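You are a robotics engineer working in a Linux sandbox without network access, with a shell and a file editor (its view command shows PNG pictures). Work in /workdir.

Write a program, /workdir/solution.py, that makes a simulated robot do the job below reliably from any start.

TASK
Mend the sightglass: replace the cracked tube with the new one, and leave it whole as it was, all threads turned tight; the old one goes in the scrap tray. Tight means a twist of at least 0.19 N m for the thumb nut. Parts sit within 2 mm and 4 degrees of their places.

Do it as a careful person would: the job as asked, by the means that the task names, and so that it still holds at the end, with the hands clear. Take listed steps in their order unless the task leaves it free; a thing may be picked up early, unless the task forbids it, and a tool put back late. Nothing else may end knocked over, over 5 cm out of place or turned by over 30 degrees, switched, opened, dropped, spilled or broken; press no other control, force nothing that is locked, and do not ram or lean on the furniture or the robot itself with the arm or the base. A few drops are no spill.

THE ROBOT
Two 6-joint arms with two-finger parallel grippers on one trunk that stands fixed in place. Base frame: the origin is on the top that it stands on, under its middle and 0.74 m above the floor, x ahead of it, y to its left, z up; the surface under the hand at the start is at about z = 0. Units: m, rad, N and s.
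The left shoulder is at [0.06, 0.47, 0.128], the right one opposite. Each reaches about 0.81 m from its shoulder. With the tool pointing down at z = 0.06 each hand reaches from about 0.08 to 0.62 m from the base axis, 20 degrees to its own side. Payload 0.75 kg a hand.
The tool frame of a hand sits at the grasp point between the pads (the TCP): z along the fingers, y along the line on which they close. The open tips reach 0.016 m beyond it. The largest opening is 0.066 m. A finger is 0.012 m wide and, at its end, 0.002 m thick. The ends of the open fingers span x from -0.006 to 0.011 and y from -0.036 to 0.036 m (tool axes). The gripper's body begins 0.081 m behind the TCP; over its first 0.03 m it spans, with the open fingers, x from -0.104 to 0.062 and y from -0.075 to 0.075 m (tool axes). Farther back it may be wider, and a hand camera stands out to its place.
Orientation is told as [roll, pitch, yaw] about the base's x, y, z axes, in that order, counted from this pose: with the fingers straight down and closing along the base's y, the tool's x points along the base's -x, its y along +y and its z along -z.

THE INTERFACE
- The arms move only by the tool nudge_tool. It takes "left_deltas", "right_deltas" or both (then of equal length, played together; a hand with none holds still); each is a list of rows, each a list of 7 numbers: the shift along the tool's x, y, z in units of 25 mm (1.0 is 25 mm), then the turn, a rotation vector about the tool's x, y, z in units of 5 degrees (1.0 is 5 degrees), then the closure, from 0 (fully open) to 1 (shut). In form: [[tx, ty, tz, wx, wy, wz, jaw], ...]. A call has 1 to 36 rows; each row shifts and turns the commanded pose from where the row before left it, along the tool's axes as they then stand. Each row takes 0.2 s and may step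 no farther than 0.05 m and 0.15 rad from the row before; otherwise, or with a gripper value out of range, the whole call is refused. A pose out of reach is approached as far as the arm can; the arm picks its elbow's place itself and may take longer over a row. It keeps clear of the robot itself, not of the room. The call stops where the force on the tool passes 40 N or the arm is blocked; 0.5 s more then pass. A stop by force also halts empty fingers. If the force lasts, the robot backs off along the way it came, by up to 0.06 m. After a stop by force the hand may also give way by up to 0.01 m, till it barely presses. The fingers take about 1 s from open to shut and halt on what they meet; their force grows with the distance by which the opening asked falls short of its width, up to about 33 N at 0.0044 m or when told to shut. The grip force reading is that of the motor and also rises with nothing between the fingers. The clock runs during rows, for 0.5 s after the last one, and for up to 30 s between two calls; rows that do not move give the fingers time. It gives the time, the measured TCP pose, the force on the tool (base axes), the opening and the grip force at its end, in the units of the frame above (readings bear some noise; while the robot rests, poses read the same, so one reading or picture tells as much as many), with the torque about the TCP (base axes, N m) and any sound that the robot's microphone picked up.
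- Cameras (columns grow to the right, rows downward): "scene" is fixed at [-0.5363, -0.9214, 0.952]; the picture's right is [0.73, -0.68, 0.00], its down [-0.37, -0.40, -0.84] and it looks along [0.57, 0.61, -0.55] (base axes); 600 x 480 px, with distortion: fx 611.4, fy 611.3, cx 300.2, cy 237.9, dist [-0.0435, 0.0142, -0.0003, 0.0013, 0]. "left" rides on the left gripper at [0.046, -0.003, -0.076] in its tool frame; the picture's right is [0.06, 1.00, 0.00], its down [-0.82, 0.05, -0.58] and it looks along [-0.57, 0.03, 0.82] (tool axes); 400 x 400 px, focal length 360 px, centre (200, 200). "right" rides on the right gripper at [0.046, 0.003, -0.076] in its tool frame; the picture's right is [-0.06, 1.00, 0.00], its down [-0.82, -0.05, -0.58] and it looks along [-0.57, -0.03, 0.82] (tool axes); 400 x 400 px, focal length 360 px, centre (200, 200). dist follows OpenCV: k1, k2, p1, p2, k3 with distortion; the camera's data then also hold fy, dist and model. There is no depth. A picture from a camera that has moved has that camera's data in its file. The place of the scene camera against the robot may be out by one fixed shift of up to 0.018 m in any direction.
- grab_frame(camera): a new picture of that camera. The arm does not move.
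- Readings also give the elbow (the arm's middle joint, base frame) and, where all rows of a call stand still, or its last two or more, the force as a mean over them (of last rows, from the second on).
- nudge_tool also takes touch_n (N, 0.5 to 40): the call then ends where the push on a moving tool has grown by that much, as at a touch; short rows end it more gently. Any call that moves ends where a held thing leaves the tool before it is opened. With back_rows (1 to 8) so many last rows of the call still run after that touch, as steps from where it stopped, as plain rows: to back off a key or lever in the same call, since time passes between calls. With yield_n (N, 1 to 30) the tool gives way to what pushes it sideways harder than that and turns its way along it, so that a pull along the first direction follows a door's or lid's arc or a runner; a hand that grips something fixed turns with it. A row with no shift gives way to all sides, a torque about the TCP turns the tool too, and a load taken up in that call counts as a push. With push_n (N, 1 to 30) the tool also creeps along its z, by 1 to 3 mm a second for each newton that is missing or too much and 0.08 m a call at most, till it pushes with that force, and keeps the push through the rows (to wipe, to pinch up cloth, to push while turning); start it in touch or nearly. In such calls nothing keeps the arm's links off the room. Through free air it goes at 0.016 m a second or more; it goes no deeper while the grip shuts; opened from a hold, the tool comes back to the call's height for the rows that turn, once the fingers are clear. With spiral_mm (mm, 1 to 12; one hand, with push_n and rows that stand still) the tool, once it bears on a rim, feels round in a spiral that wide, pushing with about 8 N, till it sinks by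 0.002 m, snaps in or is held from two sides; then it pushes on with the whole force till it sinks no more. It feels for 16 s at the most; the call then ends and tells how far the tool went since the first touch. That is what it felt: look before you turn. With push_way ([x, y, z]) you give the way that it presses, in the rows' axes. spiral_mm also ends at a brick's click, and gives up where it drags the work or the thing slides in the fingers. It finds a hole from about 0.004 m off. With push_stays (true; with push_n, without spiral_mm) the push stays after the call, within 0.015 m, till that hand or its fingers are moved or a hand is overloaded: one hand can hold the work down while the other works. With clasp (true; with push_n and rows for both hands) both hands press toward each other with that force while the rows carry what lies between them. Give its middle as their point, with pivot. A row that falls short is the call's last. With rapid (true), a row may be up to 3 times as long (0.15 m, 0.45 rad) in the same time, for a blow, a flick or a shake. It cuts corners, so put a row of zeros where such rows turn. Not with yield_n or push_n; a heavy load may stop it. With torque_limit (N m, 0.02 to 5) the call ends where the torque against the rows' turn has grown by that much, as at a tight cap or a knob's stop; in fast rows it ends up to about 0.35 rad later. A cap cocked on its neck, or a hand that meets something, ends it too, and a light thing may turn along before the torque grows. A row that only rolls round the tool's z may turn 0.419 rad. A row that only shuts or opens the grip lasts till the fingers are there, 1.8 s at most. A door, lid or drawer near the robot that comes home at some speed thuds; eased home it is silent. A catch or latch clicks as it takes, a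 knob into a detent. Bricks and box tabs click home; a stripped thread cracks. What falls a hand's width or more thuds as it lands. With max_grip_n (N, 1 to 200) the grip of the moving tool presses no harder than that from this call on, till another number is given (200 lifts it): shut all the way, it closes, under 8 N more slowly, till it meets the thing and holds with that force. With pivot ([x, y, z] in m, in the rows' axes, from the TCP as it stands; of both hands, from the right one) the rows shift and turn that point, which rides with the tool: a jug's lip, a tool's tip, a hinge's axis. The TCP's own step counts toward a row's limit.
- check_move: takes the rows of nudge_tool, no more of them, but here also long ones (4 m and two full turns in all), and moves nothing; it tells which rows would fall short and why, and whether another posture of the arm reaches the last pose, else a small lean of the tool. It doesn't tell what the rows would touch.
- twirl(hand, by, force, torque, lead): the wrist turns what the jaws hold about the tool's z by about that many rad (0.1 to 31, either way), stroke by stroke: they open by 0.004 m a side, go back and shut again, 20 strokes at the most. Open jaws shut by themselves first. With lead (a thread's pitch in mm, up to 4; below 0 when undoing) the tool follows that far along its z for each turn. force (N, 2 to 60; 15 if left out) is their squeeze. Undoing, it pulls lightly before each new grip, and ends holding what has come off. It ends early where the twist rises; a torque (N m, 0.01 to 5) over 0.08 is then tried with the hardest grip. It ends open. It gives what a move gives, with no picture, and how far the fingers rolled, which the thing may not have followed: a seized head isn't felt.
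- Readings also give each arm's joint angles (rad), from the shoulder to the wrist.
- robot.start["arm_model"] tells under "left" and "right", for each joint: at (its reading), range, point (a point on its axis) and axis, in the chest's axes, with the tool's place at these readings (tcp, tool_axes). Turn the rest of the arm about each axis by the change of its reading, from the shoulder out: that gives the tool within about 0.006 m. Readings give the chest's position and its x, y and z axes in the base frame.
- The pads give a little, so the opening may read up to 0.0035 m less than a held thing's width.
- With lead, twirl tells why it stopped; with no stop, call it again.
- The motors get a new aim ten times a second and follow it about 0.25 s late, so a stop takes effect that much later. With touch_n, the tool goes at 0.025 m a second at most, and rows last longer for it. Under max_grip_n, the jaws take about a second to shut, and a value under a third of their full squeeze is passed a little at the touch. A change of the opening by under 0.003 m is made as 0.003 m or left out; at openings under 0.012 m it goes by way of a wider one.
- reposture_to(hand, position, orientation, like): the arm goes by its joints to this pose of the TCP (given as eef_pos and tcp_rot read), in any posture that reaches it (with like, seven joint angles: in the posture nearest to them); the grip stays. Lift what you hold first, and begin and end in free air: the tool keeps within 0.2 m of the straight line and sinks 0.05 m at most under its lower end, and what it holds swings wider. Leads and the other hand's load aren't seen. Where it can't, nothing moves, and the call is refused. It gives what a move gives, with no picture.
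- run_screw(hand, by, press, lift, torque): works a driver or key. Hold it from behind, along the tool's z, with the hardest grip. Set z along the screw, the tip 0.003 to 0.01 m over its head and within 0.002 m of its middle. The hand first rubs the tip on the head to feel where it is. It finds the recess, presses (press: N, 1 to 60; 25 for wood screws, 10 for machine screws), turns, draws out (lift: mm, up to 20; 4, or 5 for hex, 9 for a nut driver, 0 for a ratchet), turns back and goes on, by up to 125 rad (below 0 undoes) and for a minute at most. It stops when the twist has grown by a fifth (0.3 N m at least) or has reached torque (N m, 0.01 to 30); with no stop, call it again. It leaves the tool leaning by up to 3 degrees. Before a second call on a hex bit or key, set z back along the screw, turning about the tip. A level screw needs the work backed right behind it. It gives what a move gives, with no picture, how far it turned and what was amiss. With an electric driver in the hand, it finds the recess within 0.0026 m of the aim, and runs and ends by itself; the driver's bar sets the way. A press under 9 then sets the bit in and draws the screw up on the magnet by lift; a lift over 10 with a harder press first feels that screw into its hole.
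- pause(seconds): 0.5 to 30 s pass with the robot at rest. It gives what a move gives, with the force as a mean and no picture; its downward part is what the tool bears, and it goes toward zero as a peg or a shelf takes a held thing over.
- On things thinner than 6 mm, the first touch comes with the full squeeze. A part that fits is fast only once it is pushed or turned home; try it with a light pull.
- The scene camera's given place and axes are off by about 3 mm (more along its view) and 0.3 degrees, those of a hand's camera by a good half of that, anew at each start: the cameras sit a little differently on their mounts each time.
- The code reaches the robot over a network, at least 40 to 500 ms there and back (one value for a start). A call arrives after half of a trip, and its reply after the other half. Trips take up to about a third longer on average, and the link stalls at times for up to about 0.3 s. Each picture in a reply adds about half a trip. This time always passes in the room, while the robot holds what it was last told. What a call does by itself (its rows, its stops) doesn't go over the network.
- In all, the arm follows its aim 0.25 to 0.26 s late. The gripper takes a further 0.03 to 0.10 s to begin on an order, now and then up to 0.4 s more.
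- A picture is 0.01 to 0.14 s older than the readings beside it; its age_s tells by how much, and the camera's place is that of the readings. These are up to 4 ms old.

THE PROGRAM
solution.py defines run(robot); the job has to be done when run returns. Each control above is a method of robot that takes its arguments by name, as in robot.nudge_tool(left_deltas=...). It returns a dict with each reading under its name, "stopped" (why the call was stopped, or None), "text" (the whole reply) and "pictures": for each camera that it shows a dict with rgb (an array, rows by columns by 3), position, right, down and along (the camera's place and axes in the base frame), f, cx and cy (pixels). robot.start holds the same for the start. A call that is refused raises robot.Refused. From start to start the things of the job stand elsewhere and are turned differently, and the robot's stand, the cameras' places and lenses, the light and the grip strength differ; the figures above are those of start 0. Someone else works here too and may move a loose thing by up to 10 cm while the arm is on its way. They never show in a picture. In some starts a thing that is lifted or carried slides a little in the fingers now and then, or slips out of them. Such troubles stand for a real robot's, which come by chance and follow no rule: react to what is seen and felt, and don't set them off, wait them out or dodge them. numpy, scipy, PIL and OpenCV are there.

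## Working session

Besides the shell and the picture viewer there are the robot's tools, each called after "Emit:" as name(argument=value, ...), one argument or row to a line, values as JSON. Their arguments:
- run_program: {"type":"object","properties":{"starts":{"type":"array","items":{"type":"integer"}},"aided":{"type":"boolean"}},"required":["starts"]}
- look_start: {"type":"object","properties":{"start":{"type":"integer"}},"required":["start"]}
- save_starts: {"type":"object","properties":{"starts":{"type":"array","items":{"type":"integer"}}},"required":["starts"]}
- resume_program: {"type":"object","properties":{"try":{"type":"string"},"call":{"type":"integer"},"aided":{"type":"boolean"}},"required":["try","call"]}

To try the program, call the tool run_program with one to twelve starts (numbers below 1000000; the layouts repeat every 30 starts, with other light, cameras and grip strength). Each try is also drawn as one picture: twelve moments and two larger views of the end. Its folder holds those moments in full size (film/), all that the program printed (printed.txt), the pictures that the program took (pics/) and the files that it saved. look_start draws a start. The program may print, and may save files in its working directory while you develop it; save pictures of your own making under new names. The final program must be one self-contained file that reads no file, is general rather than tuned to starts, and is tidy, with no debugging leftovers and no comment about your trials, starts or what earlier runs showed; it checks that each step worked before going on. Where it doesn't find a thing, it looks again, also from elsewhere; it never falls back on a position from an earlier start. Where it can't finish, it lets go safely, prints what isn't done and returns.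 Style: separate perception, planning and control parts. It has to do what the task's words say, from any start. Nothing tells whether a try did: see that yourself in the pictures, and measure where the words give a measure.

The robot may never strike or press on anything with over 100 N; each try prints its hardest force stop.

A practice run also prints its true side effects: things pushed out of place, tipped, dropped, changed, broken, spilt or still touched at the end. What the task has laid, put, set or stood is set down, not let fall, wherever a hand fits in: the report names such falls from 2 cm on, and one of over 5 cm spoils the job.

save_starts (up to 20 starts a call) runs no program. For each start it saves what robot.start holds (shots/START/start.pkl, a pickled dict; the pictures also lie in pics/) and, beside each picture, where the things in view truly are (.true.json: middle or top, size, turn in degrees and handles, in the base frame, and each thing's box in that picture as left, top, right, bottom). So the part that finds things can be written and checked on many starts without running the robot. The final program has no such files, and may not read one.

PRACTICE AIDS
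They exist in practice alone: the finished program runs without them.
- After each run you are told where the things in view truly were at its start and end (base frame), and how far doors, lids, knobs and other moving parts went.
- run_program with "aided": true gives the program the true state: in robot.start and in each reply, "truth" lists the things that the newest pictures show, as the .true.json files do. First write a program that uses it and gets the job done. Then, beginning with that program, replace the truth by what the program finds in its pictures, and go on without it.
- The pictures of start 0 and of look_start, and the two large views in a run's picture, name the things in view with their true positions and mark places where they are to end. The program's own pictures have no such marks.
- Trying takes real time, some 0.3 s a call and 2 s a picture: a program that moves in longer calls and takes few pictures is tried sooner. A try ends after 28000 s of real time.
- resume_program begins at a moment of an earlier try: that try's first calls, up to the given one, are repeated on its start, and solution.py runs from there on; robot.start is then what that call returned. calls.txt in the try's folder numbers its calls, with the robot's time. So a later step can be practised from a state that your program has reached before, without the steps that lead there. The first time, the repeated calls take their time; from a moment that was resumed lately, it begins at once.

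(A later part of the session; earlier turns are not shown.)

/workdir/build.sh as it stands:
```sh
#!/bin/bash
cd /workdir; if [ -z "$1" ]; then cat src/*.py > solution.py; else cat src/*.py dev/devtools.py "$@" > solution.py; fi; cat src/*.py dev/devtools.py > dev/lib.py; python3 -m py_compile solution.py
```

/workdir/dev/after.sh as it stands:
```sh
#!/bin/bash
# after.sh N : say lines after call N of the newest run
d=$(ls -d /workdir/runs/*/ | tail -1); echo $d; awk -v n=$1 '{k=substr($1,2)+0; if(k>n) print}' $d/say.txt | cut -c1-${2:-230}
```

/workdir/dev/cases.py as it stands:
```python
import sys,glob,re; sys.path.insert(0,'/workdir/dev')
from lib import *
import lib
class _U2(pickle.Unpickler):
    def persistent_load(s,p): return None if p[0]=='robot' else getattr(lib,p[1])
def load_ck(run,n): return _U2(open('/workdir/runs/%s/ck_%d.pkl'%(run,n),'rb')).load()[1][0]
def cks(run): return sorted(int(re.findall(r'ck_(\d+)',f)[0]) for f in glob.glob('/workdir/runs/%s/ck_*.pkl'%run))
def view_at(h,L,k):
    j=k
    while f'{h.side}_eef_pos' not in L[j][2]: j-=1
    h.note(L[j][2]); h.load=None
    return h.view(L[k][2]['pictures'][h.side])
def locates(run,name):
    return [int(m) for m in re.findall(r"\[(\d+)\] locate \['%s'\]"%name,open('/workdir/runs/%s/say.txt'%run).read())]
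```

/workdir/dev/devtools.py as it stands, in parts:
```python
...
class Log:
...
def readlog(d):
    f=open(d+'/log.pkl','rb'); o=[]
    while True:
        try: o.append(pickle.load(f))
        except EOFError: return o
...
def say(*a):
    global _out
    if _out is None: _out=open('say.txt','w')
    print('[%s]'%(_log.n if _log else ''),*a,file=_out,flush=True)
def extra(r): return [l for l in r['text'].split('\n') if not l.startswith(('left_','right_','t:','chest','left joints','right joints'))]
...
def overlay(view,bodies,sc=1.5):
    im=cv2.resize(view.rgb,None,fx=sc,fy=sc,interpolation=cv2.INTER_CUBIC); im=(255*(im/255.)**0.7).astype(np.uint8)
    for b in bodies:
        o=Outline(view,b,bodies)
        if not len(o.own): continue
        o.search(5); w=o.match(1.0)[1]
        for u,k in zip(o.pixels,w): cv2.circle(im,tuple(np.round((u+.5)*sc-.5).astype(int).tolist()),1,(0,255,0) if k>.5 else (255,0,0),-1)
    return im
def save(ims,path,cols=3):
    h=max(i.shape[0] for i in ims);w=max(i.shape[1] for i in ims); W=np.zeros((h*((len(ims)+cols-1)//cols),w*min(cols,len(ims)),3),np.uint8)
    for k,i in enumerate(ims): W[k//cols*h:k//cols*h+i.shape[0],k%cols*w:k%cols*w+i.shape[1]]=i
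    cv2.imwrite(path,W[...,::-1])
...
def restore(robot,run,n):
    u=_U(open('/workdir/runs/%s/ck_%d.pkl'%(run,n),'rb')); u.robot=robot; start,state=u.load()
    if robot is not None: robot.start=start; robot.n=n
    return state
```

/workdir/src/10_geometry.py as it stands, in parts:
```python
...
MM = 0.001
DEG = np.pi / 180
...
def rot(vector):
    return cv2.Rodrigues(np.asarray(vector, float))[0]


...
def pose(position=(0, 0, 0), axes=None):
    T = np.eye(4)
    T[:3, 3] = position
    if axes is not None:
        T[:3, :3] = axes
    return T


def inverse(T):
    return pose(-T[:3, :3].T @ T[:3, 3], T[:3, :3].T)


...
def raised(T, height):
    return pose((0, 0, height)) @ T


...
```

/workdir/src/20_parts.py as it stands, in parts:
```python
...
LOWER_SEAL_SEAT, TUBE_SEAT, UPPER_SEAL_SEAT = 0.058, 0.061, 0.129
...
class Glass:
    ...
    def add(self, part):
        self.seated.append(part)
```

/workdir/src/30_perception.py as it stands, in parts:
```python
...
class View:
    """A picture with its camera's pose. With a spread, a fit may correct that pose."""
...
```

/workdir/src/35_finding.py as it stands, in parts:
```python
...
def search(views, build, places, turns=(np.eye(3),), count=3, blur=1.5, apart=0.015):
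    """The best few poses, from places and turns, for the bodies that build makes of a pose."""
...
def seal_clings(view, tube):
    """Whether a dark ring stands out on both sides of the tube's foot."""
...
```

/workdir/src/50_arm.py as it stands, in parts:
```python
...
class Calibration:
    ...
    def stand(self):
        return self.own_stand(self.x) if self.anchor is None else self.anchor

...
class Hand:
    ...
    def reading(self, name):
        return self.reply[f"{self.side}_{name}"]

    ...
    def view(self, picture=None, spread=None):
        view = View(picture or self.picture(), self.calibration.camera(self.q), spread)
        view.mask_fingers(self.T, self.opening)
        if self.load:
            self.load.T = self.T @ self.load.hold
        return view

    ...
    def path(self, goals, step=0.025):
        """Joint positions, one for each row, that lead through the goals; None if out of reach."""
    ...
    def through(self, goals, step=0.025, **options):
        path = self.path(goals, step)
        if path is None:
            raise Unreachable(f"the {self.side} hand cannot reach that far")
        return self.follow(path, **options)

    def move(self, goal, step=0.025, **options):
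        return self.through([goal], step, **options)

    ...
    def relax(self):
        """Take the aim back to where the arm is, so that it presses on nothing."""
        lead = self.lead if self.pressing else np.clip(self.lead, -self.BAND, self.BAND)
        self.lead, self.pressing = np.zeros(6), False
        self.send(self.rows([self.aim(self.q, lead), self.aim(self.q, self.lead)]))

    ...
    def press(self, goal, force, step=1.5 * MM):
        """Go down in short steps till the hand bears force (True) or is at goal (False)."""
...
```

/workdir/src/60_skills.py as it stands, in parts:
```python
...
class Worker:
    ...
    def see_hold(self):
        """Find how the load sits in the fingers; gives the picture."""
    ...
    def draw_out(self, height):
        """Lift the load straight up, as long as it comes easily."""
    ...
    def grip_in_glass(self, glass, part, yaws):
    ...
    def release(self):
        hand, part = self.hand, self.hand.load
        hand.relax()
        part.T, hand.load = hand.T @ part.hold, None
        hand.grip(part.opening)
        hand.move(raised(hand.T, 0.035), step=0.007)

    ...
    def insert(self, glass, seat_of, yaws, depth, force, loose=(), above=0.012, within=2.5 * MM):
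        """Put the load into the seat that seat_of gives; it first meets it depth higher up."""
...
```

View /tmp/m.png

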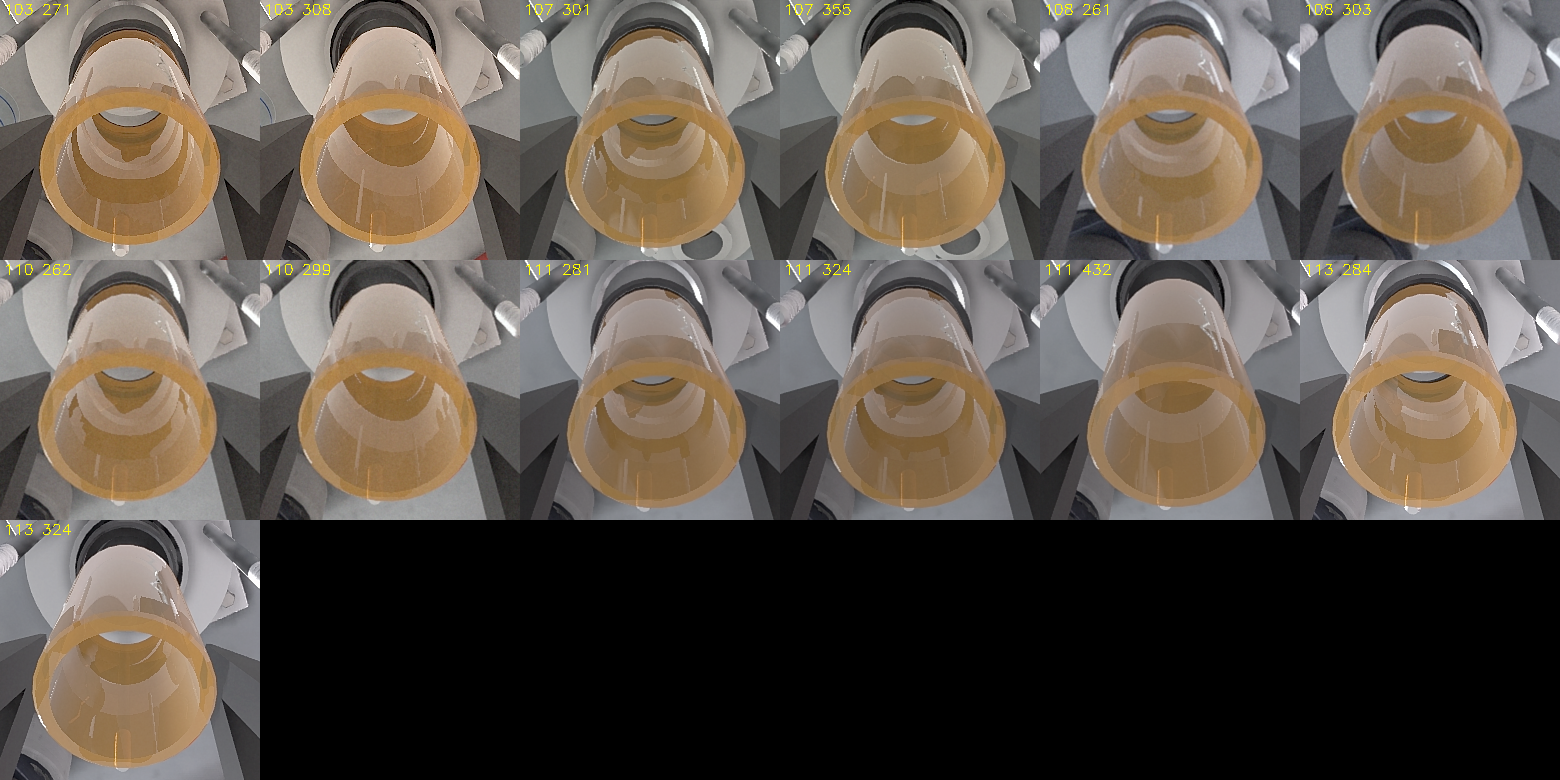

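```bash
cd /workdir && awk '{k=substr($1,2)+0; if(k>323&&k<=433) print}' runs/041_start111/say.txt | grep -v "  fit s" | cut -c1-190 | head -20; cat > /tmp/r2.py <<'E'
def rock(self,angles,force):
        hand = self.hand
        hand.press(raised(hand.T, -6 * MM), 7)
        start, edge = hand.T, pose((-0.022, 0, hand.load.height))
        for angle in angles:
            tipped = start @ edge @ pose(axes=rot((0, angle * DEG, 0))) @ inverse(edge)
            hand.move(raised(tipped, -2 * MM), rest=2)
            hand.pressing = True
            hand.press(raised(tipped, -6 * MM), force)
            say('TIP',angle,hand.reading('contact_force'),[(t['name'][:4],t['centre'],t['tilt']) for t in _log.truth or [] if t['name'] in('rubber seal','cracked tube') and t['centre'][2]>0.05])
        hand.relax()
        self.draw_out(0.014)
        hand.through([raised(start, 0.026), raised(start, 0.045)], step=0.005, rest=2)
def run(robot):
    global _log
    robot=_log=Log(robot); job,k=restore(robot,*RES); left,glass=job.left,job.glass
    tube=glass.tube
    for n in range(4):
      for v in (((3,6,9),10),((3,6,9,11,13),10),((3,6,9,12),20)):
        left.grip_in_glass(glass,tube,glass.rod_yaws)
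        rock(left,*v)
        c=seal_clings(left.hand.view(left.see_hold()),tube)
        say('RESULT',v,c,[(t['centre'],t['tilt']) for t in _log.truth or [] if t['name']=='rubber seal' and t['centre'][2]>0.05])
        left.insert(glass, lambda: raised(glass.stand.T, TUBE_SEAT), glass.rod_yaws, 0.012, 7, above=0.03)
        left.release(); tube.T=raised(glass.stand.T,TUBE_SEAT); glass.add(tube)
E
(echo "RES=('041_start111',251)"; cat /tmp/r2.py) > /tmp/r3.py; ./build.sh dev/trace.py /tmp/r3.py
```

```text
[337] descend  True t569 p [173.18 110.28 151.52] yaw-120 miss [ 0.6  -0.41  0.09 -0.04  0.   -0.15] w42.9 Fz-2 Tz0.02 TRUE [0.171, 0.109] foot 0.076 tilt 0
[343] press  True t576 p [170.48 108.28 145.83] yaw-120 miss [-2.11 -2.41 12.4  -0.58 -0.02 -0.15] w42.9 Fz12 Tz0.02 TRUE [0.169, 0.108] foot 0.069 tilt 1
[349] descend  True t584 p [172.68 111.   150.51] yaw-120 miss [ 0.01  0.08 -0.9   0.15 -0.01  0.09] w42.9 Fz-3 Tz0.02 TRUE [0.17, 0.11] foot 0.074 tilt 1
[354] press  True t591 p [173.18 109.8  146.02] yaw-120 miss [ 0.5  -1.11 12.61 -0.24 -0.13  0.04] w42.9 Fz12 Tz-0.03 TRUE [0.171, 0.109] foot 0.07 tilt 1
[358] descend  True t596 p [174.38 111.11 150.81] yaw-120 miss [ 0.23  0.18 -0.55 -0.16 -0.07 -0.01] w42.9 Fz0 Tz0.02 TRUE [0.172, 0.11] foot 0.075 tilt 0
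[364] press  True t603 p [173.27 110.61 146.01] yaw-120 miss [-0.88 -0.32 12.65 -0.27 -0.14 -0.01] w42.9 Fz12 Tz-0.01 TRUE [0.171, 0.109] foot 0.07 tilt 0
[374] descend  True t617 p [171.08 110.8  151.1 ] yaw-120 miss [-0.68 -0.29  0.01  0.03  0.09  0.15] w42.9 Fz2 Tz0.00 TRUE [0.168, 0.11] foot 0.075 tilt 0
[380] press  True t625 p [171.77 110.11 145.11] yaw-120 miss [ 0.   -0.97 12.02 -0.37 -0.28  0.  ] w42.9 Fz14 Tz0.03 TRUE [0.169, 0.109] foot 0.069 tilt 0
[388] descend  True t636 p [172.58 112.31 152.1 ] yaw-120 miss [-0.37 -0.1   0.65 -0.07  0.12 -0.24] w42.9 Fz1 Tz0.01 TRUE [0.17, 0.111] foot 0.076 tilt 0
[395] press  True t644 p [172.77 112.23 145.01] yaw-120 miss [-0.18 -0.18 11.56 -0.41 -0.02  0.11] w42.9 Fz13 Tz-0.08 TRUE [0.17, 0.111] foot 0.069 tilt 1
[403] descend  True t655 p [172.58 109.82 152.21] yaw-120 miss [-0.51 -0.11  1.07 -0.3  -0.2  -0.1 ] w42.9 Fz-3 Tz0.00 TRUE [0.17, 0.108] foot 0.076 tilt 0
[415] press  True t670 p [173.67 109.95 136.71] yaw-120 miss [ 0.57  0.02  3.57 -0.06 -0.   -0.13] w42.9 Fz12 Tz-0.01 TRUE [0.171, 0.109] foot 0.061 tilt 0
[415] insert   t670 p [173.67 109.95 136.71] yaw-120  w42.9 Fz12 Tz-0.01 TRUE [0.171, 0.109] foot 0.061 tilt 0
[416] press  True t671 p [173.67 109.95 136.71] yaw-120 miss [0. 0. 6. 0. 0. 0.] w42.9 Fz13 Tz-0.04 TRUE [0.171, 0.109] foot 0.061 tilt 0
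[419] press  True t675 p [171.68 106.6  137.63] yaw-120 miss [-0.02 -0.02  5.6   0.01  0.08  0.09] w42.9 Fz16 Tz-0.08 TRUE [0.17, 0.107] foot 0.06 tilt 3
[422] press  True t679 p [169.89 103.15 138.74] yaw-120 miss [ 0.18 -0.07  5.61  0.01  0.03 -0.05] w42.9 Fz16 Tz0.07 TRUE [0.169, 0.105] foot 0.06 tilt 6
[425] press  True t683 p [168.29  99.7  139.36] yaw-121 miss [ 0.62 -0.07  5.32 -0.08  0.16 -0.25] w42.9 Fz15 Tz0.02 TRUE [0.168, 0.103] foot 0.059 tilt 9
[430] draw_out  True t688 p [168.51  98.99 152.25] yaw-120  w42.9 Fz-6 Tz-0.03 TRUE [0.168, 0.103] foot 0.072 tilt 9
```

Emit:
resume_program(
  try="041_start111",
  call=251,
  aided=true,
)

```text
start 111: the program ran to its end; ended at 1455 s after 798 calls; force stops 0; side effects: none; picture: runs/042_start111/film.png
truly, at the start (base frame, m): rubber seal middle [0.17, 0.11, 0.063], turned -90.0 degrees; new tube middle [0.166, 0.247, 0.038], turned -177.0 degrees; top flange middle [0.17, 0.11, 0.152], turned -90.0 degrees; thumb nut middle [0.214, 0.11, 0.164], turned -90.0 degrees; thumb nut middle [0.148, 0.148, 0.164], turned -90.0 degrees; thumb nut middle [0.148, 0.072, 0.164], turned -90.0 degrees; cracked tube middle [0.17, 0.11, 0.099], turned -90.0 degrees; scrap tray top [0.261, -0.157, 0.004], turned -57.0 degrees; leaflet middle [0.405, 0.292, 0.133], turned -97.0 degrees; scrap tray middle [0.261, -0.157, 0.02], turned -57.0 degrees
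truly, at the end (base frame, m):
```

```bash
cd /workdir && dev/after.sh 0 150 | grep "RESULT\|TIP \(9\|12\|13\)\|!!"
```

```text
[276] TIP 9 [0.9, 0.2, 19.3] [('rubb', [0.17, 0.109, 0.063], 0), ('crac', [0.167, 0.103, 0.102], 9)]
[283] RESULT ((3, 6, 9), 10) True [([0.17, 0.11, 0.106], 11)]
[332] TIP 9 [2.1, -3.2, 19.4] [('rubb', [0.17, 0.11, 0.064], 1), ('crac', [0.167, 0.105, 0.102], 9)]
[339] TIP 13 [1.5, -3.6, 17.1] [('rubb', [0.17, 0.11, 0.065], 4), ('crac', [0.165, 0.102, 0.103], 13)]
[346] RESULT ((3, 6, 9, 11, 13), 10) True [([0.171, 0.11, 0.108], 9)]
[400] TIP 9 [0.2, -0.2, 24.9] [('rubb', [0.169, 0.11, 0.063], 0), ('crac', [0.166, 0.105, 0.101], 8)]
[407] TIP 12 [-0.3, -1.7, 26.7] [('rubb', [0.169, 0.11, 0.064], 2), ('crac', [0.166, 0.103, 0.102], 11)]
[414] RESULT ((3, 6, 9, 12), 20) False [([0.169, 0.11, 0.064], 0)]
[463] TIP 9 [-0.3, -3.2, 15.1] [('rubb', [0.17, 0.109, 0.064], 2), ('crac', [0.167, 0.103, 0.102], 9)]
[470] RESULT ((3, 6, 9), 10) False [([0.17, 0.109, 0.063], 0)]
[521] TIP 9 [0.4, 2.9, 11.9] [('rubb', [0.17, 0.11, 0.063], 0), ('crac', [0.167, 0.105, 0.101], 8)]
[527] TIP 13 [-0.1, -1.3, 15.8] [('rubb', [0.17, 0.11, 0.064], 1), ('crac', [0.166, 0.103, 0.103], 13)]
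[534] RESULT ((3, 6, 9, 11, 13), 10) False [([0.17, 0.111, 0.064], 0)]
[590] TIP 9 [0.2, -1.4, 27.0] [('rubb', [0.171, 0.109, 0.066], 5), ('crac', [0.169, 0.103, 0.101], 7)]
[595] TIP 12 [1.6, -2.5, 24.3] [('rubb', [0.171, 0.108, 0.066], 7), ('crac', [0.168, 0.102, 0.102], 10)]
[602] RESULT ((3, 6, 9, 12), 20) False [([0.171, 0.109, 0.064], 0)]
[653] TIP 9 [-0.5, -4.6, 17.3] [('rubb', [0.17, 0.109, 0.063], 0), ('crac', [0.167, 0.104, 0.102], 9)]
[660] RESULT ((3, 6, 9), 10) False [([0.169, 0.109, 0.064], 0)]
[712] TIP 9 [-0.8, -2.0, 18.0] [('rubb', [0.17, 0.109, 0.063], 0), ('crac', [0.167, 0.104, 0.102], 9)]
[719] TIP 13 [0.7, -5.8, 19.1] [('rubb', [0.17, 0.109, 0.064], 1), ('crac', [0.165, 0.102, 0.103], 13)]
[726] RESULT ((3, 6, 9, 11, 13), 10) True [([0.169, 0.107, 0.107], 12)]
[787] TIP 9 [0.3, 0.7, 26.9] [('rubb', [0.17, 0.11, 0.063], 0), ('crac', [0.168, 0.105, 0.101], 7)]
[794] TIP 12 [-0.3, 0.0, 25.1] [('rubb', [0.17, 0.11, 0.065], 3), ('crac', [0.167, 0.103, 0.102], 10)]
[801] RESULT ((3, 6, 9, 12), 20) False [([0.17, 0.11, 0.064], 0)]
[856] TIP 9 [-0.8, 1.8, 14.3] [('rubb', [0.171, 0.11, 0.063], 0), ('crac', [0.169, 0.104, 0.102], 9)]
[863] RESULT ((3, 6, 9), 10) False [([0.171, 0.11, 0.064], 0)]
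[920] TIP 9 [2.5, -2.5, 18.7] [('rubb', [0.171, 0.109, 0.064], 1), ('crac', [0.167, 0.104, 0.102], 9)]
[929] TIP 13 [-1.4, -2.6, 20.1] [('rubb', [0.169, 0.109, 0.064], 2), ('crac', [0.165, 0.101, 0.103], 12)]
[936] RESULT ((3, 6, 9, 11, 13), 10) False [([0.168, 0.105, 0.066], 7)]
[1010] TIP 9 [-0.3, -0.5, 24.3] [('rubb', [0.17, 0.109, 0.063], 0), ('crac', [0.167, 0.104, 0.101], 8)]
[1018] TIP 12 [-0.1, -2.4, 26.3] [('rubb', [0.17, 0.109, 0.063], 0), ('crac', [0.166, 0.102, 0.102], 11)]
[1025] RESULT ((3, 6, 9, 12), 20) False [([0.169, 0.109, 0.064], 0)]
```

```bash
cd /workdir && cat > /tmp/r2.py <<'E'
def st(tag,hand): say('TIP',tag,hand.reading('contact_force'),[(t['name'][:4],t['centre'],t['tilt']) for t in _log.truth or [] if t['name'] in('rubber seal','cracked tube') and t['centre'][2]>0.05])
def rock(self,angles,force,walk):
        hand = self.hand
        hand.press(raised(hand.T, -6 * MM), 7)
        start, edge = hand.T, pose((-0.022, 0, hand.load.height))
        for angle in angles:
            tipped = start @ edge @ pose(axes=rot((0, angle * DEG, 0))) @ inverse(edge)
            hand.move(raised(tipped, -2 * MM), rest=2)
            hand.pressing = True
            hand.press(raised(tipped, -6 * MM), force)
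        st(angle,hand)
        if walk:
            edge = pose((0.022, 0, hand.load.height))
            for angle in (9,6,3,0,-3):
                back = start @ pose((walk*MM,0,-7*MM)) @ edge @ pose(axes=rot((0, angle * DEG, 0))) @ inverse(edge)
                hand.move(back, rest=2)
                st('back%d'%angle,hand)
            hand.relax()
            self.draw_out(0.007)
        else:
            hand.relax()
            self.draw_out(0.014)
        hand.through([raised(start, 0.026), raised(start, 0.045)], step=0.005, rest=2)
def run(robot):
    global _log
    robot=_log=Log(robot); job,k=restore(robot,*RES); left,glass=job.left,job.glass
    tube=glass.tube
    for n in range(6):
      for v in (((3,6,9,12),20,0),((3,6,9,13),15,2.5)):
        left.grip_in_glass(glass,tube,glass.rod_yaws)
        rock(left,*v)
        c=seal_clings(left.hand.view(left.see_hold()),tube)
        say('RESULT',v,c,[(t['centre'],t['tilt']) for t in _log.truth or [] if t['name']=='rubber seal' and t['centre'][2]>0.05])
        left.insert(glass, lambda: raised(glass.stand.T, TUBE_SEAT), glass.rod_yaws, 0.012, 10, above=0.03)
        left.release(); tube.T=raised(glass.stand.T,TUBE_SEAT); glass.add(tube)
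E
(echo "RES=('041_start103',242)"; cat /tmp/r2.py) > /tmp/r3.py; ./build.sh dev/trace.py /tmp/r3.py
```

```text
(no output)
```

Emit:
resume_program(
  try="041_start103",
  call=242,
  aided=true,
)

```text
start 103: the program ran to its end; ended at 1728 s after 895 calls; force stops 0; side effects: none; picture: runs/043_start103/film.png
truly, at the start (base frame, m): rubber seal middle [0.17, 0.11, 0.063], turned -90.0 degrees; new tube middle [0.054, 0.109, 0.038], turned 137.0 degrees; top flange middle [0.17, 0.11, 0.152], turned -90.0 degrees; thumb nut middle [0.214, 0.11, 0.164], turned -90.0 degrees; thumb nut middle [0.148, 0.148, 0.164], turned -90.0 degrees; thumb nut middle [0.148, 0.072, 0.164], turned -90.0 degrees; cracked tube middle [0.17, 0.11, 0.099], turned -90.0 degrees; scrap tray top [0.212, -0.172, 0.004], turned -71.0 degrees; leaflet middle [0.374, 0.402, 0.133], turned -96.0 degrees; scrap tray middle [0.212, -0.172, 0.02], turned -71.0 degrees
truly, at the end (base frame, m):
```

```bash
cd /workdir && dev/after.sh 0 150 | grep "RESULT\|!!"; dev/after.sh 0 150 | grep "TIP" | head -21
```

```text
[289] RESULT ((3, 6, 9, 12), 20, 0) True [([0.169, 0.11, 0.107], 11)]
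[362] RESULT ((3, 6, 9, 13), 15, 2.5) False [([0.169, 0.111, 0.064], 0)]
[442] RESULT ((3, 6, 9, 12), 20, 0) False [([0.17, 0.108, 0.064], 0)]
[517] RESULT ((3, 6, 9, 13), 15, 2.5) False [([0.17, 0.11, 0.064], 0)]
[603] RESULT ((3, 6, 9, 12), 20, 0) False [([0.171, 0.109, 0.063], 0)]
[678] RESULT ((3, 6, 9, 13), 15, 2.5) True [([0.172, 0.11, 0.108], 8)]
[755] RESULT ((3, 6, 9, 12), 20, 0) True [([0.168, 0.112, 0.106], 10)]
[824] RESULT ((3, 6, 9, 13), 15, 2.5) False [([0.169, 0.111, 0.064], 0)]
[907] RESULT ((3, 6, 9, 12), 20, 0) False [([0.17, 0.109, 0.063], 0)]
[974] RESULT ((3, 6, 9, 13), 15, 2.5) False [([0.169, 0.107, 0.065], 5)]
[1047] RESULT ((3, 6, 9, 12), 20, 0) True [([0.17, 0.111, 0.107], 10)]
[1115] RESULT ((3, 6, 9, 13), 15, 2.5) False [([0.17, 0.11, 0.064], 0)]
[282] TIP 12 [-1.0, -2.0, 24.3] [('rubb', [0.17, 0.109, 0.064], 1), ('crac', [0.166, 0.102, 0.102], 11)]
[352] TIP 13 [0.0, -1.4, 20.3] [('rubb', [0.169, 0.11, 0.063], 0), ('crac', [0.164, 0.103, 0.103], 13)]
[353] TIP back9 [1.9, -10.9, 0.4] [('rubb', [0.169, 0.111, 0.064], 0), ('crac', [0.167, 0.107, 0.102], 9)]
[354] TIP back6 [2.5, -11.5, 0.2] [('rubb', [0.17, 0.111, 0.064], 1), ('crac', [0.168, 0.109, 0.104], 6)]
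[355] TIP back3 [3.0, -10.5, 0.3] [('rubb', [0.169, 0.111, 0.064], 0), ('crac', [0.169, 0.112, 0.106], 3)]
[356] TIP back0 [2.2, -10.0, 0.8] [('rubb', [0.169, 0.111, 0.064], 0), ('crac', [0.17, 0.113, 0.107], 0)]
[357] TIP back-3 [1.4, -12.3, 0.8] [('rubb', [0.169, 0.111, 0.064], 0), ('crac', [0.169, 0.114, 0.108], 3)]
[435] TIP 12 [-1.1, 0.1, 24.7] [('rubb', [0.17, 0.109, 0.063], 0), ('crac', [0.165, 0.101, 0.103], 13)]
[507] TIP 13 [-0.6, -1.0, 21.2] [('rubb', [0.17, 0.109, 0.063], 0), ('crac', [0.165, 0.101, 0.103], 13)]
[508] TIP back9 [2.2, -10.8, 0.7] [('rubb', [0.17, 0.109, 0.064], 0), ('crac', [0.168, 0.106, 0.103], 9)]
[509] TIP back6 [1.8, -10.5, 0.4] [('rubb', [0.17, 0.109, 0.063], 0), ('crac', [0.169, 0.108, 0.104], 6)]
[510] TIP back3 [2.8, -10.4, 0.2] [('rubb', [0.17, 0.11, 0.064], 0), ('crac', [0.17, 0.11, 0.105], 3)]
[511] TIP back0 [1.8, -9.3, 1.3] [('rubb', [0.17, 0.11, 0.064], 1), ('crac', [0.171, 0.112, 0.106], 0)]
[512] TIP back-3 [1.5, -12.4, -0.4] [('rubb', [0.17, 0.11, 0.064], 0), ('crac', [0.17, 0.111, 0.108], 4)]
[596] TIP 12 [-0.6, -0.9, 26.4] [('rubb', [0.171, 0.109, 0.063], 0), ('crac', [0.167, 0.101, 0.102], 12)]
[668] TIP 13 [-1.3, -1.5, 19.9] [('rubb', [0.17, 0.108, 0.066], 6), ('crac', [0.165, 0.1, 0.103], 13)]
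[669] TIP back9 [2.2, -11.0, 0.2] [('rubb', [0.171, 0.11, 0.067], 3), ('crac', [0.168, 0.104, 0.104], 9)]
[670] TIP back6 [1.1, -9.6, 0.4] [('rubb', [0.17, 0.112, 0.067], 1), ('crac', [0.168, 0.108, 0.105], 6)]
[671] TIP back3 [2.2, -10.4, 1.1] [('rubb', [0.171, 0.112, 0.068], 4), ('crac', [0.17, 0.11, 0.106], 3)]
[672] TIP back0 [2.1, -9.8, 0.4] [('rubb', [0.171, 0.112, 0.068], 7), ('crac', [0.171, 0.111, 0.106], 0)]
[673] TIP back-3 [2.4, -12.4, 0.6] [('rubb', [0.17, 0.11, 0.069], 11), ('crac', [0.17, 0.111, 0.108], 3)]
```

```bash
cd /workdir && cat > /tmp/r2.py <<'E'
def st(tag,hand): say('TIP',tag,hand.reading('contact_force'),[(t['name'][:4],t['centre'],t['tilt']) for t in _log.truth or [] if t['name'] in('rubber seal','cracked tube') and t['centre'][2]>0.05])
def rock(self,angles,force,way):
        hand = self.hand
        hand.press(raised(hand.T, -6 * MM), 7)
        start, edge = hand.T, pose(axes=rot((0,0,way*DEG))) @ pose((-0.022, 0, hand.load.height))
        for angle in angles:
            tipped = start @ edge @ pose(axes=rot((0, angle * DEG, 0))) @ inverse(edge)
            tipped = tipped @ pose(edge[:3,0]*0.008*np.tan(angle*DEG)*0.5)
            hand.move(raised(tipped, -2 * MM), rest=2)
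            hand.pressing = True
            hand.press(raised(tipped, -6 * MM), force)
            if angle>11: st(angle,hand)
        hand.relax()
        self.draw_out(0.011)
        st('up',hand)
        hand.through([raised(start, 0.026), raised(start, 0.045)], step=0.005, rest=2)
def run(robot):
    global _log
    robot=_log=Log(robot); job,k=restore(robot,*RES); left,glass=job.left,job.glass
    tube=glass.tube
    for n in range(5):
      for v in (((4,8,12,16,19,22),15,60),((4,8,12,16,19,22),15,-60)):
        left.grip_in_glass(glass,tube,glass.rod_yaws)
        rock(left,*v)
        c=seal_clings(left.hand.view(left.see_hold()),tube)
        say('RESULT',v,c,[(t['centre'],t['tilt']) for t in _log.truth or [] if t['name']=='rubber seal' and t['centre'][2]>0.05])
        left.insert(glass, lambda: raised(glass.stand.T, TUBE_SEAT), glass.rod_yaws, 0.012, 10, above=0.03)
        left.release(); tube.T=raised(glass.stand.T,TUBE_SEAT); glass.add(tube)
E
(echo "RES=('041_start110',230)"; cat /tmp/r2.py) > /tmp/r3.py; ./build.sh dev/trace.py /tmp/r3.py; awk '{k=substr($1,2)+0; if(k>974&&k<=1030) print}' runs/043_start103/say.txt | grep "press\|TIP" | cut -c1-170 | head -8;  awk '{k=substr($1,2)+0; if(k>936&&k<=1000) print}' runs/042_start111/say.txt | grep "press\|TIP" | cut -c1-170 | head -8
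```

```text
[994] press  True t1530 p [171.51 108.45 135.87] yaw-120 miss [ 0.95  0.04  3.37 -0.36 -0.13  0.03] w42.8 Fz18 Tz-0.03 TRUE [0.171, 0.11] foot 0.061 tilt 0
[1008] press  True t1550 p [171.15 108.26 134.57] yaw-120 miss [ 0.01  0.09  6.01 -0.1   0.06  0.  ] w42.8 Fz13 Tz-0.01 TRUE [0.17, 0.11] foot 0.061 tilt 0
[1016] press  True t1561 p [170.42 104.94 134.94] yaw-120 miss [ 1.24  0.11  5.34 -0.61 -0.17 -0.01] w42.8 Fz26 Tz0.05 TRUE [0.17, 0.108] foot 0.061 tilt 2
[1024] press  True t1572 p [168.69 102.33 135.68] yaw-120 miss [ 1.52  0.98  5.24 -0.67 -0.22  0.13] w42.8 Fz25 Tz0.07 TRUE [0.169, 0.106] foot 0.06 tilt 5
[955] press  True t1338 p [173.27 109.99 141.12] yaw-120 miss [-0.56 -2.47  9.24 -0.51 -0.07 -0.33] w42.6 Fz12 Tz-0.03 TRUE [0.17, 0.107] foot 0.066 tilt 0
[970] press  True t1358 p [172.87 111.8  135.41] yaw-120 miss [-0.9  -0.25  3.31  0.04  0.07 -0.16] w42.6 Fz16 Tz0.08 TRUE [0.169, 0.11] foot 0.061 tilt 0
[987] press  True t1379 p [172.87 110.5  135.91] yaw-120 miss [ 0.3  -0.2   5.9   0.02 -0.08 -0.  ] w42.8 Fz17 Tz0.03 TRUE [0.17, 0.109] foot 0.061 tilt 0
[995] press  True t1389 p [171.47 107.05 136.44] yaw-120 miss [ 0.61 -0.03  5.49 -0.49 -0.23  0.04] w42.9 Fz25 Tz-0.04 TRUE [0.169, 0.107] foot 0.061 tilt 3
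[995] TIP 3 [1.4, 1.9, 25.0] [('rubb', [0.17, 0.109, 0.063], 0), ('crac', [0.169, 0.107, 0.1], 3)]
```

Emit:
resume_program(
  try="041_start110",
  call=230,
  aided=true,
)

```text
start 110: the program crashed; ended at 1254 s after 695 calls; force stops 0; side effects: sg tube old is still touched; picture: runs/044_start110/film.png
truly, at the start (base frame, m): rubber seal middle [0.17, 0.11, 0.063], turned -90.0 degrees; new tube middle [0.194, 0.357, 0.038], turned 37.0 degrees; top flange middle [0.17, 0.11, 0.152], turned -90.0 degrees; thumb nut middle [0.214, 0.11, 0.164], turned -90.0 degrees; thumb nut middle [0.148, 0.148, 0.164], turned -90.0 degrees; thumb nut middle [0.148, 0.072, 0.164], turned -90.0 degrees; cracked tube middle [0.17, 0.11, 0.099], turned -90.0 degrees; scrap tray top [0.219, -0.233, 0.004], turned -76.0 degrees; leaflet middle [0.42, 0.268, 0.133], turned -80.0 degrees; scrap tray middle [0.219, -0.233, 0.02], turned -76.0 degrees
truly, at the end (base frame, m): 
Traceback (most recent call last):
  File "solution.py", line 1841, in run
    left.insert(glass, lambda: raised(glass.stand.T, TUBE_SEAT), glass.rod_yaws, 0.012, 10, above=0.03)
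    ~~~~~~~~~~~^^^^^^^^^^^^^^^^^^^^^^^^^^^^^^^^^^^^^^^^^^^^^^^^^^^^^^^^^^^^^^^^^^^^^^^^^^^^^^^^^^^^^^^^
  File "solution.py", line 1785, in g
    r=f(self,*a,**k)
  File "solution.py", line 1443, in insert
    raise Unfinished(f"the {part.name} does not go into its seat")
<run_path>.Unfinished: the cracked tube does not go into its seat
```

```bash
cd /workdir && dev/after.sh 0 150 | grep "RESULT\|!!" | head -20; dev/after.sh 0 150 | grep "TIP" | head -20
```

```text
[283] RESULT ((4, 8, 12, 16, 19, 22), 15, 60) False [([0.169, 0.111, 0.064], 0)]
[365] RESULT ((4, 8, 12, 16, 19, 22), 15, -60) False [([0.174, 0.11, 0.104], 23)]
[430] RESULT ((4, 8, 12, 16, 19, 22), 15, 60) False [([0.169, 0.111, 0.064], 0)]
[511] RESULT ((4, 8, 12, 16, 19, 22), 15, -60) True [([0.171, 0.11, 0.111], 1)]
[590] RESULT ((4, 8, 12, 16, 19, 22), 15, 60) False [([0.169, 0.111, 0.064], 0)]
[679] RESULT ((4, 8, 12, 16, 19, 22), 15, -60) False [([0.169, 0.111, 0.063], 0)]
[763] RESULT ((4, 8, 12, 16, 19, 22), 15, 60) False [([0.169, 0.111, 0.063], 0)]
[262] TIP 12 [-1.6, -1.3, 20.8] [('rubb', [0.169, 0.111, 0.063], 0), ('crac', [0.161, 0.11, 0.102], 12)]
[266] TIP 16 [-3.1, -0.6, 19.4] [('rubb', [0.169, 0.111, 0.063], 0), ('crac', [0.158, 0.11, 0.103], 16)]
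[271] TIP 19 [-2.5, -3.7, 20.9] [('rubb', [0.169, 0.111, 0.063], 0), ('crac', [0.156, 0.11, 0.104], 19)]
[276] TIP 22 [-3.7, -2.5, 20.8] [('rubb', [0.169, 0.111, 0.063], 0), ('crac', [0.154, 0.11, 0.104], 23)]
[281] TIP up [1.0, 0.9, -6.9] [('rubb', [0.169, 0.111, 0.064], 0), ('crac', [0.154, 0.111, 0.119], 23)]
[343] TIP 12 [1.9, -4.4, 21.8] [('rubb', [0.17, 0.108, 0.067], 9), ('crac', [0.173, 0.1, 0.103], 13)]
[349] TIP 16 [1.3, -4.9, 21.7] [('rubb', [0.17, 0.109, 0.063], 0), ('crac', [0.174, 0.099, 0.103], 17)]
[353] TIP 19 [1.4, -6.7, 19.8] [('rubb', [0.17, 0.109, 0.063], 0), ('crac', [0.175, 0.097, 0.104], 20)]
[358] TIP 22 [1.5, -6.4, 20.5] [('rubb', [0.17, 0.11, 0.063], 0), ('crac', [0.176, 0.095, 0.104], 24)]
[363] TIP up [-0.3, 1.2, -6.6] [('rubb', [0.169, 0.11, 0.076], 1), ('crac', [0.176, 0.096, 0.117], 24)]
[412] TIP 12 [-2.1, -2.4, 21.1] [('rubb', [0.169, 0.11, 0.066], 7), ('crac', [0.161, 0.11, 0.102], 11)]
[415] TIP 16 [-2.4, -3.0, 20.2] [('rubb', [0.168, 0.11, 0.068], 11), ('crac', [0.158, 0.11, 0.103], 14)]
[419] TIP 19 [-1.4, -4.2, 21.1] [('rubb', [0.168, 0.11, 0.069], 13), ('crac', [0.156, 0.11, 0.104], 17)]
[423] TIP 22 [-2.1, -4.0, 21.1] [('rubb', [0.167, 0.11, 0.07], 16), ('crac', [0.154, 0.11, 0.104], 20)]
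[428] TIP up [0.1, -0.3, -5.2] [('rubb', [0.169, 0.111, 0.064], 0), ('crac', [0.153, 0.11, 0.118], 20)]
[486] TIP 12 [-0.7, -1.8, 20.2] [('rubb', [0.171, 0.108, 0.068], 12), ('crac', [0.175, 0.1, 0.103], 12)]
[492] TIP 16 [3.0, -5.2, 20.8] [('rubb', [0.172, 0.107, 0.07], 16), ('crac', [0.177, 0.098, 0.104], 16)]
[498] TIP 19 [3.1, -8.0, 21.0] [('rubb', [0.172, 0.107, 0.071], 19), ('crac', [0.178, 0.096, 0.104], 19)]
[504] TIP 22 [1.9, -5.9, 20.6] [('rubb', [0.172, 0.107, 0.072], 22), ('crac', [0.179, 0.094, 0.104], 22)]
[509] TIP up [-0.9, 1.7, -6.8] [('rubb', [0.172, 0.107, 0.087], 22), ('crac', [0.179, 0.094, 0.119], 22)]
```

```bash
cd /workdir && cat > /tmp/t.py <<'E'
import sys; sys.path.insert(0,'/workdir/dev')
from cases import *
for run in sorted(os.listdir('/workdir/runs')):
    if run[:3] not in ('039','040','041','042','043','044'): continue
    txt=open('/workdir/runs/%s/say.txt'%run).read()
    if 'cracked tube' not in txt: continue
    L=readlog('/workdir/runs/'+run); off={'042':251,'043':242,'044':230}.get(run[:3],0)
    out=[]
    for m in re.finditer(r"\[(\d+)\] draw_out +True t\d+ p \[[^\]]*\] yaw(-?\d+) +w4[23]",txt):
        k=int(m.group(1))-off
        def tr(j):
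            T=L[j][2].get('truth') or []
            a=[t for t in T if t['name']=='cracked tube']; b=[t for t in T if t['name']=='rubber seal' and t['centre'][2]>0.05]
            return (a[0]['yaw'],b[0]['yaw'],b[0]['centre'][2]) if a and b else None
        a,b=tr(k-6),tr(min(k+2,len(L)-1))
        if a and b: out.append('y%s rel%d %s'%(m.group(2),(a[0]-a[1]+180)%360-180,'CLING' if b[2]>0.08 else 'ok'))
    print(run,' | '.join(out))
E
python3 /tmp/t.py; awk '{k=substr($1,2)+0; if(k>763) print}' runs/044_start110/say.txt | grep "press\|descend\|see_hold" | cut -c1-170 | head -14
```

```text
039_start2 y0 rel0 ok
040_start101 y0 rel0 ok
040_start102 y1 rel1 ok
040_start103 y0 rel-1 ok
040_start104 y1 rel0 ok
040_start105 y1 rel1 ok
040_start107 y-1 rel0 ok
041_start103 y-120 rel0 CLING | y-120 rel4 ok
041_start105 y-0 rel0 ok
041_start106 y-0 rel0 ok
041_start107 y-121 rel1 CLING | y-121 rel0 ok
041_start108 y-120 rel1 CLING | y-120 rel2 ok
041_start109 y-0 rel0 ok
041_start110 y-120 rel0 CLING | y-120 rel-1 ok
041_start111 y-120 rel1 CLING | y-121 rel1 CLING | y-120 rel1 ok
041_start112 y1 rel0 ok
041_start113 y-120 rel1 CLING | y-120 rel-2 ok
042_start111 y-120 rel0 CLING | y-120 rel0 CLING | y-120 rel2 ok | y-121 rel3 ok | y-121 rel2 ok | y-120 rel0 ok | y-121 rel0 ok | y-120 rel0 CLING | y-120 rel3 ok | y-120 rel2 ok | y-120 rel1 ok | y-120 rel-1 ok
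043_start103 y-120 rel1 CLING | y-120 rel3 ok | y-120 rel3 ok | y-120 rel0 ok | y-120 rel1 ok | y-120 rel0 CLING | y-120 rel0 CLING | y-120 rel-1 ok | y-120 rel1 ok | y-120 rel0 ok | y-120 rel0 CLING | y-120 rel0 ok
044_start110 y-122 rel1 ok | y-119 rel-2 CLING | y-122 rel-1 ok | y-118 rel0 CLING | y-122 rel1 ok | y-118 rel-3 ok | y-122 rel7 ok
[767]   fit see_hold b:0.70/126 body[ 7.93  0.41 -3.14  1.22  6.88  0.  ]
[767]   fit see_hold b:0.56/127 body[-0.01 -0.1  -0.15  0.08 -0.    0.  ]
[773] descend  True t1065 p [175.96 112.87 151.07] yaw-120 miss [-0.17  0.57  0.06  0.07 -0.03 -0.1 ] w43.2 Fz-2 Tz0.01 TRUE [0.171, 0.114] foot 0.076 tilt 4
[785] press  True t1079 p [172.35 107.73 140.01] yaw-120 miss [-3.77 -4.56  6.99 -1.42  0.15  0.14] w43.2 Fz19 Tz0.19 TRUE [0.167, 0.109] foot 0.066 tilt 2
[787]   fit see_hold b:0.74/119 body[ 1.74 -0.16 -0.8   0.04  1.1   0.  ]
[787]   fit see_hold b:0.70/125 body[ 0.19  0.41  0.06 -0.31  0.15  0.  ]
[789] descend  True t1084 p [175.95 111.4  151.68] yaw-120 miss [-0.01 -0.44  0.97 -0.2  -0.07  0.06] w42.9 Fz4 Tz-0.01 TRUE [0.171, 0.112] foot 0.077 tilt 3
[801] press  True t1098 p [174.27 106.87 141.59] yaw-120 miss [-1.69 -4.96  8.88 -1.47  0.23  0.27] w42.9 Fz14 Tz0.13 TRUE [0.169, 0.107] foot 0.067 tilt 2
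[803]   fit see_hold b:0.71/116 body[ 0.5  -0.17 -0.28  0.01  0.34 -0.  ]
[803]   fit see_hold b:0.71/118 body[ 0.29 -0.1  -0.19 -0.04  0.18  0.  ]
[810] descend  True t1110 p [176.47 112.19 151.46] yaw-120 miss [-0.87  0.63  0.55  0.11  0.08 -0.06] w42.9 Fz-2 Tz-0.05 TRUE [0.171, 0.113] foot 0.077 tilt 3
[814] press  True t1115 p [176.18 110.9  150.4 ] yaw-120 miss [-1.16 -0.67 17.49 -0.31 -0.05  0.17] w42.9 Fz15 Tz0.01 TRUE [0.171, 0.112] foot 0.076 tilt 2
[816]   fit see_hold b:0.75/118 body[-0.02  0.23  0.09 -0.18  0.06 -0.  ]
[816]   fit see_hold b:0.75/118 body[ 0.05  0.15  0.02 -0.09  0.07  0.  ]
```

```bash
cd /workdir && cat > /tmp/t.py <<'E'
import sys; sys.path.insert(0,'/workdir/dev')
from cases import *
L=readlog('/workdir/runs/041_start105')
for k in range(305,len(L)):
    n,a,r=L[k]
    if 'left_eef_pos' in r: print(k,n,len(a.get('left_deltas',[])),r['t'],np.array(r['left_eef_pos'])*1e3,r['left_width'],r['left_grasp_force'],r['stopped'],[x for x in extra(r) if x.strip()],[(t['centre'],t['tilt']) for t in r.get('truth',[]) if t['name']=='new tube'])
L=readlog('/workdir/runs/041_start110')
for k in range(351,368):
    n,a,r=L[k]
    if 'left_eef_pos' in r: print(k,r['t'],np.array(r['left_eef_pos'])*1e3,[(t['centre'],t['yaw']) for t in r.get('truth',[]) if t['name']=='rubber seal' and t['centre'][2]<.03])
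L=readlog('/workdir/runs/041_start107'); job=load_ck('041_start107',32)
v=View(L[0][2]['pictures']['scene'],job.scene_pose)
save([overlay(v,[job.leaflet,job.tray],1.3)],'/tmp/m.png')
E
python3 /tmp/t.py
```

```text
305 nudge_tool 4 573.7 [248.  437.5  74.8] 0.0579 0.1 None [] [([0.248, 0.438, 0.038], 0)]
306 nudge_tool 4 575.2 [247.4 438.2  74.2] 0.0579 0.0 None [] [([0.248, 0.438, 0.038], 0)]
307 nudge_tool 2 576.9 [246.7 438.5  73.5] 0.0426 33.1 None [] [([0.248, 0.438, 0.038], 0)]
308 nudge_tool 3 578.3 [247.2 439.   89.1] 0.0426 33.2 None [] [([0.248, 0.439, 0.054], 0)]
311 nudge_tool 31 581.3 [258.8 418.7 164.7] 0.0 23.8 stopped in row 6 (left hand): the held thing left the tool; the commanded pose is now the measured one ['stopped in row 6 (left hand): the held thing left the tool; the commanded pose is now the measured one'] [([0.252, 0.439, 0.038], 0)]
351 570.1 [173.8 113.  168.6] []
354 576.4 [-81.1 164.4 110.4] []
356 578.4 [-82.  163.7 111. ] []
357 581.6 [-84.4 163.6  33.4] [([-0.14, 0.257, 0.006], 165.0)]
358 582.9 [-84.1 164.5  25.9] [([-0.14, 0.257, 0.006], 165.0)]
359 584.3 [-84.6 164.9  21.8] [([-0.14, 0.257, 0.006], 165.0)]
360 585.7 [-84.9 164.6  19.1] [([-0.14, 0.257, 0.006], 165.0)]
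361 587.1 [-83.5 164.6  18.4] [([-0.14, 0.257, 0.006], 165.0)]
362 588.5 [-83.7 164.8  20.5] [([-0.14, 0.257, 0.006], 165.0)]
363 589.9 [-84.5 164.   20.3] [([-0.14, 0.257, 0.006], 165.0)]
364 591.2 [-84.5 163.8  20.3] [([-0.14, 0.257, 0.006], 165.0)]
365 593.0 [-84.6 163.8  20.2] [([-0.14, 0.257, 0.006], 165.0)]
366 594.6 [-84.  164.1  68.7] [([-0.14, 0.257, 0.006], 165.0)]
```

View /tmp/m.png

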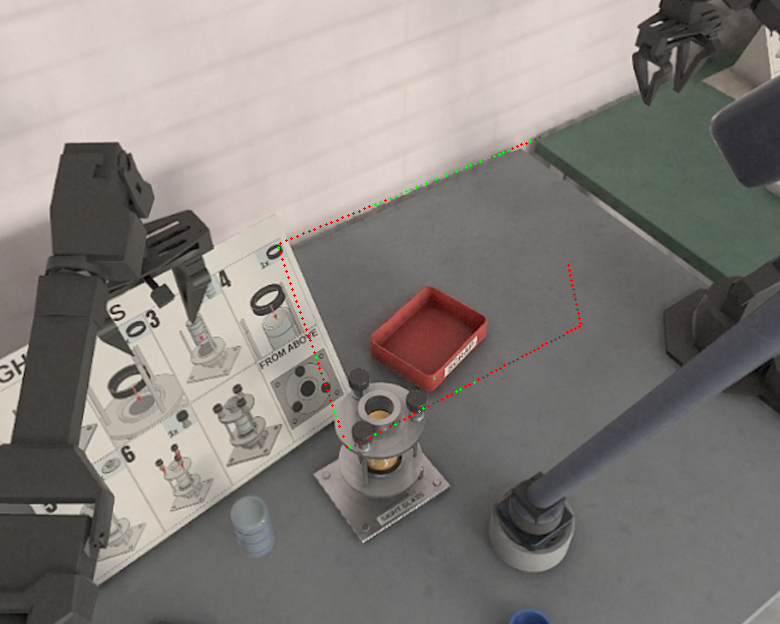

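```bash
cd /workdir && cat > /tmp/t.py <<'E'
import sys; sys.path.insert(0,'/workdir/dev')
from cases import *
for run in sorted(os.listdir('/workdir/runs')):
    if run[:3] not in ('040','041'): continue
    lines=open('/workdir/runs/%s/say.txt'%run).read().split('\n'); out=[]; step=''
    for i,l in enumerate(lines):
        if '=====' in l: step=l.split()[-1]
        if 'fit see_hold' in l and 'fit see_hold' in lines[i+1]:
            s1,s2=(float(re.search(r'b:([\d.]+)',x).group(1)) for x in (l,lines[i+1]))
            v=np.array(re.search(r'body\[(.*)\]',l).group(1).split(),float)
            if s1>s2+0.03 or max(s1,s2)<0.55: out.append('%s %s %.2f/%.2f %s'%(l.split()[0],step,s1,s2,v.round(1)[[0,2,4]]))
    print(run,*out,sep='\n   ') if out else None
E
python3 /tmp/t.py | head -70
```

```text
040_start101
   [92] take_nuts_off 0.76/0.72 [0.2 1.  1.6]
   [792] scrap_tube 0.75/0.56 [1.8 9.1 0.8]
040_start102
   [243] take_tube_out 0.81/0.65 [-3.8  0.3 -2. ]
   [246] take_tube_out 0.81/0.74 [ 0.2 -1.  -1.1]
   [484] put_nuts_on 0.74/0.50 [-0.1  4.4  0.9]
040_start103
   [255] take_tube_out 0.82/0.70 [-3.4  0.2 -1.6]
   [258] take_tube_out 0.85/0.81 [ 0.1 -0.9 -0.9]
040_start104
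   [267] take_tube_out 0.83/0.79 [ 0.1 -1.4 -1.1]
040_start105
   [151] take_nuts_off 0.76/0.72 [0.4 3.3 1.1]
040_start107
   [273] take_tube_out 0.85/0.79 [-0.  -1.3 -1.2]
041_start105
   [282] take_tube_out 0.83/0.75 [ 0.1 -1.2 -1. ]
041_start106
   [319] take_tube_out 0.82/0.67 [-3.4  0.6 -1.8]
041_start109
   [70] take_nuts_off 0.75/0.70 [0.8 4.  0.5]
   [278] take_tube_out 0.85/0.77 [-0.1 -0.8 -1.1]
041_start110
   [190] take_flange_off 0.71/0.66 [1.2 0.4 2.7]
041_start112
   [269] take_tube_out 0.83/0.78 [-0.1 -1.  -1.2]
041_start113
   [407] put_seal_on 0.82/0.76 [-0.2 -0.9 -0.6]
```

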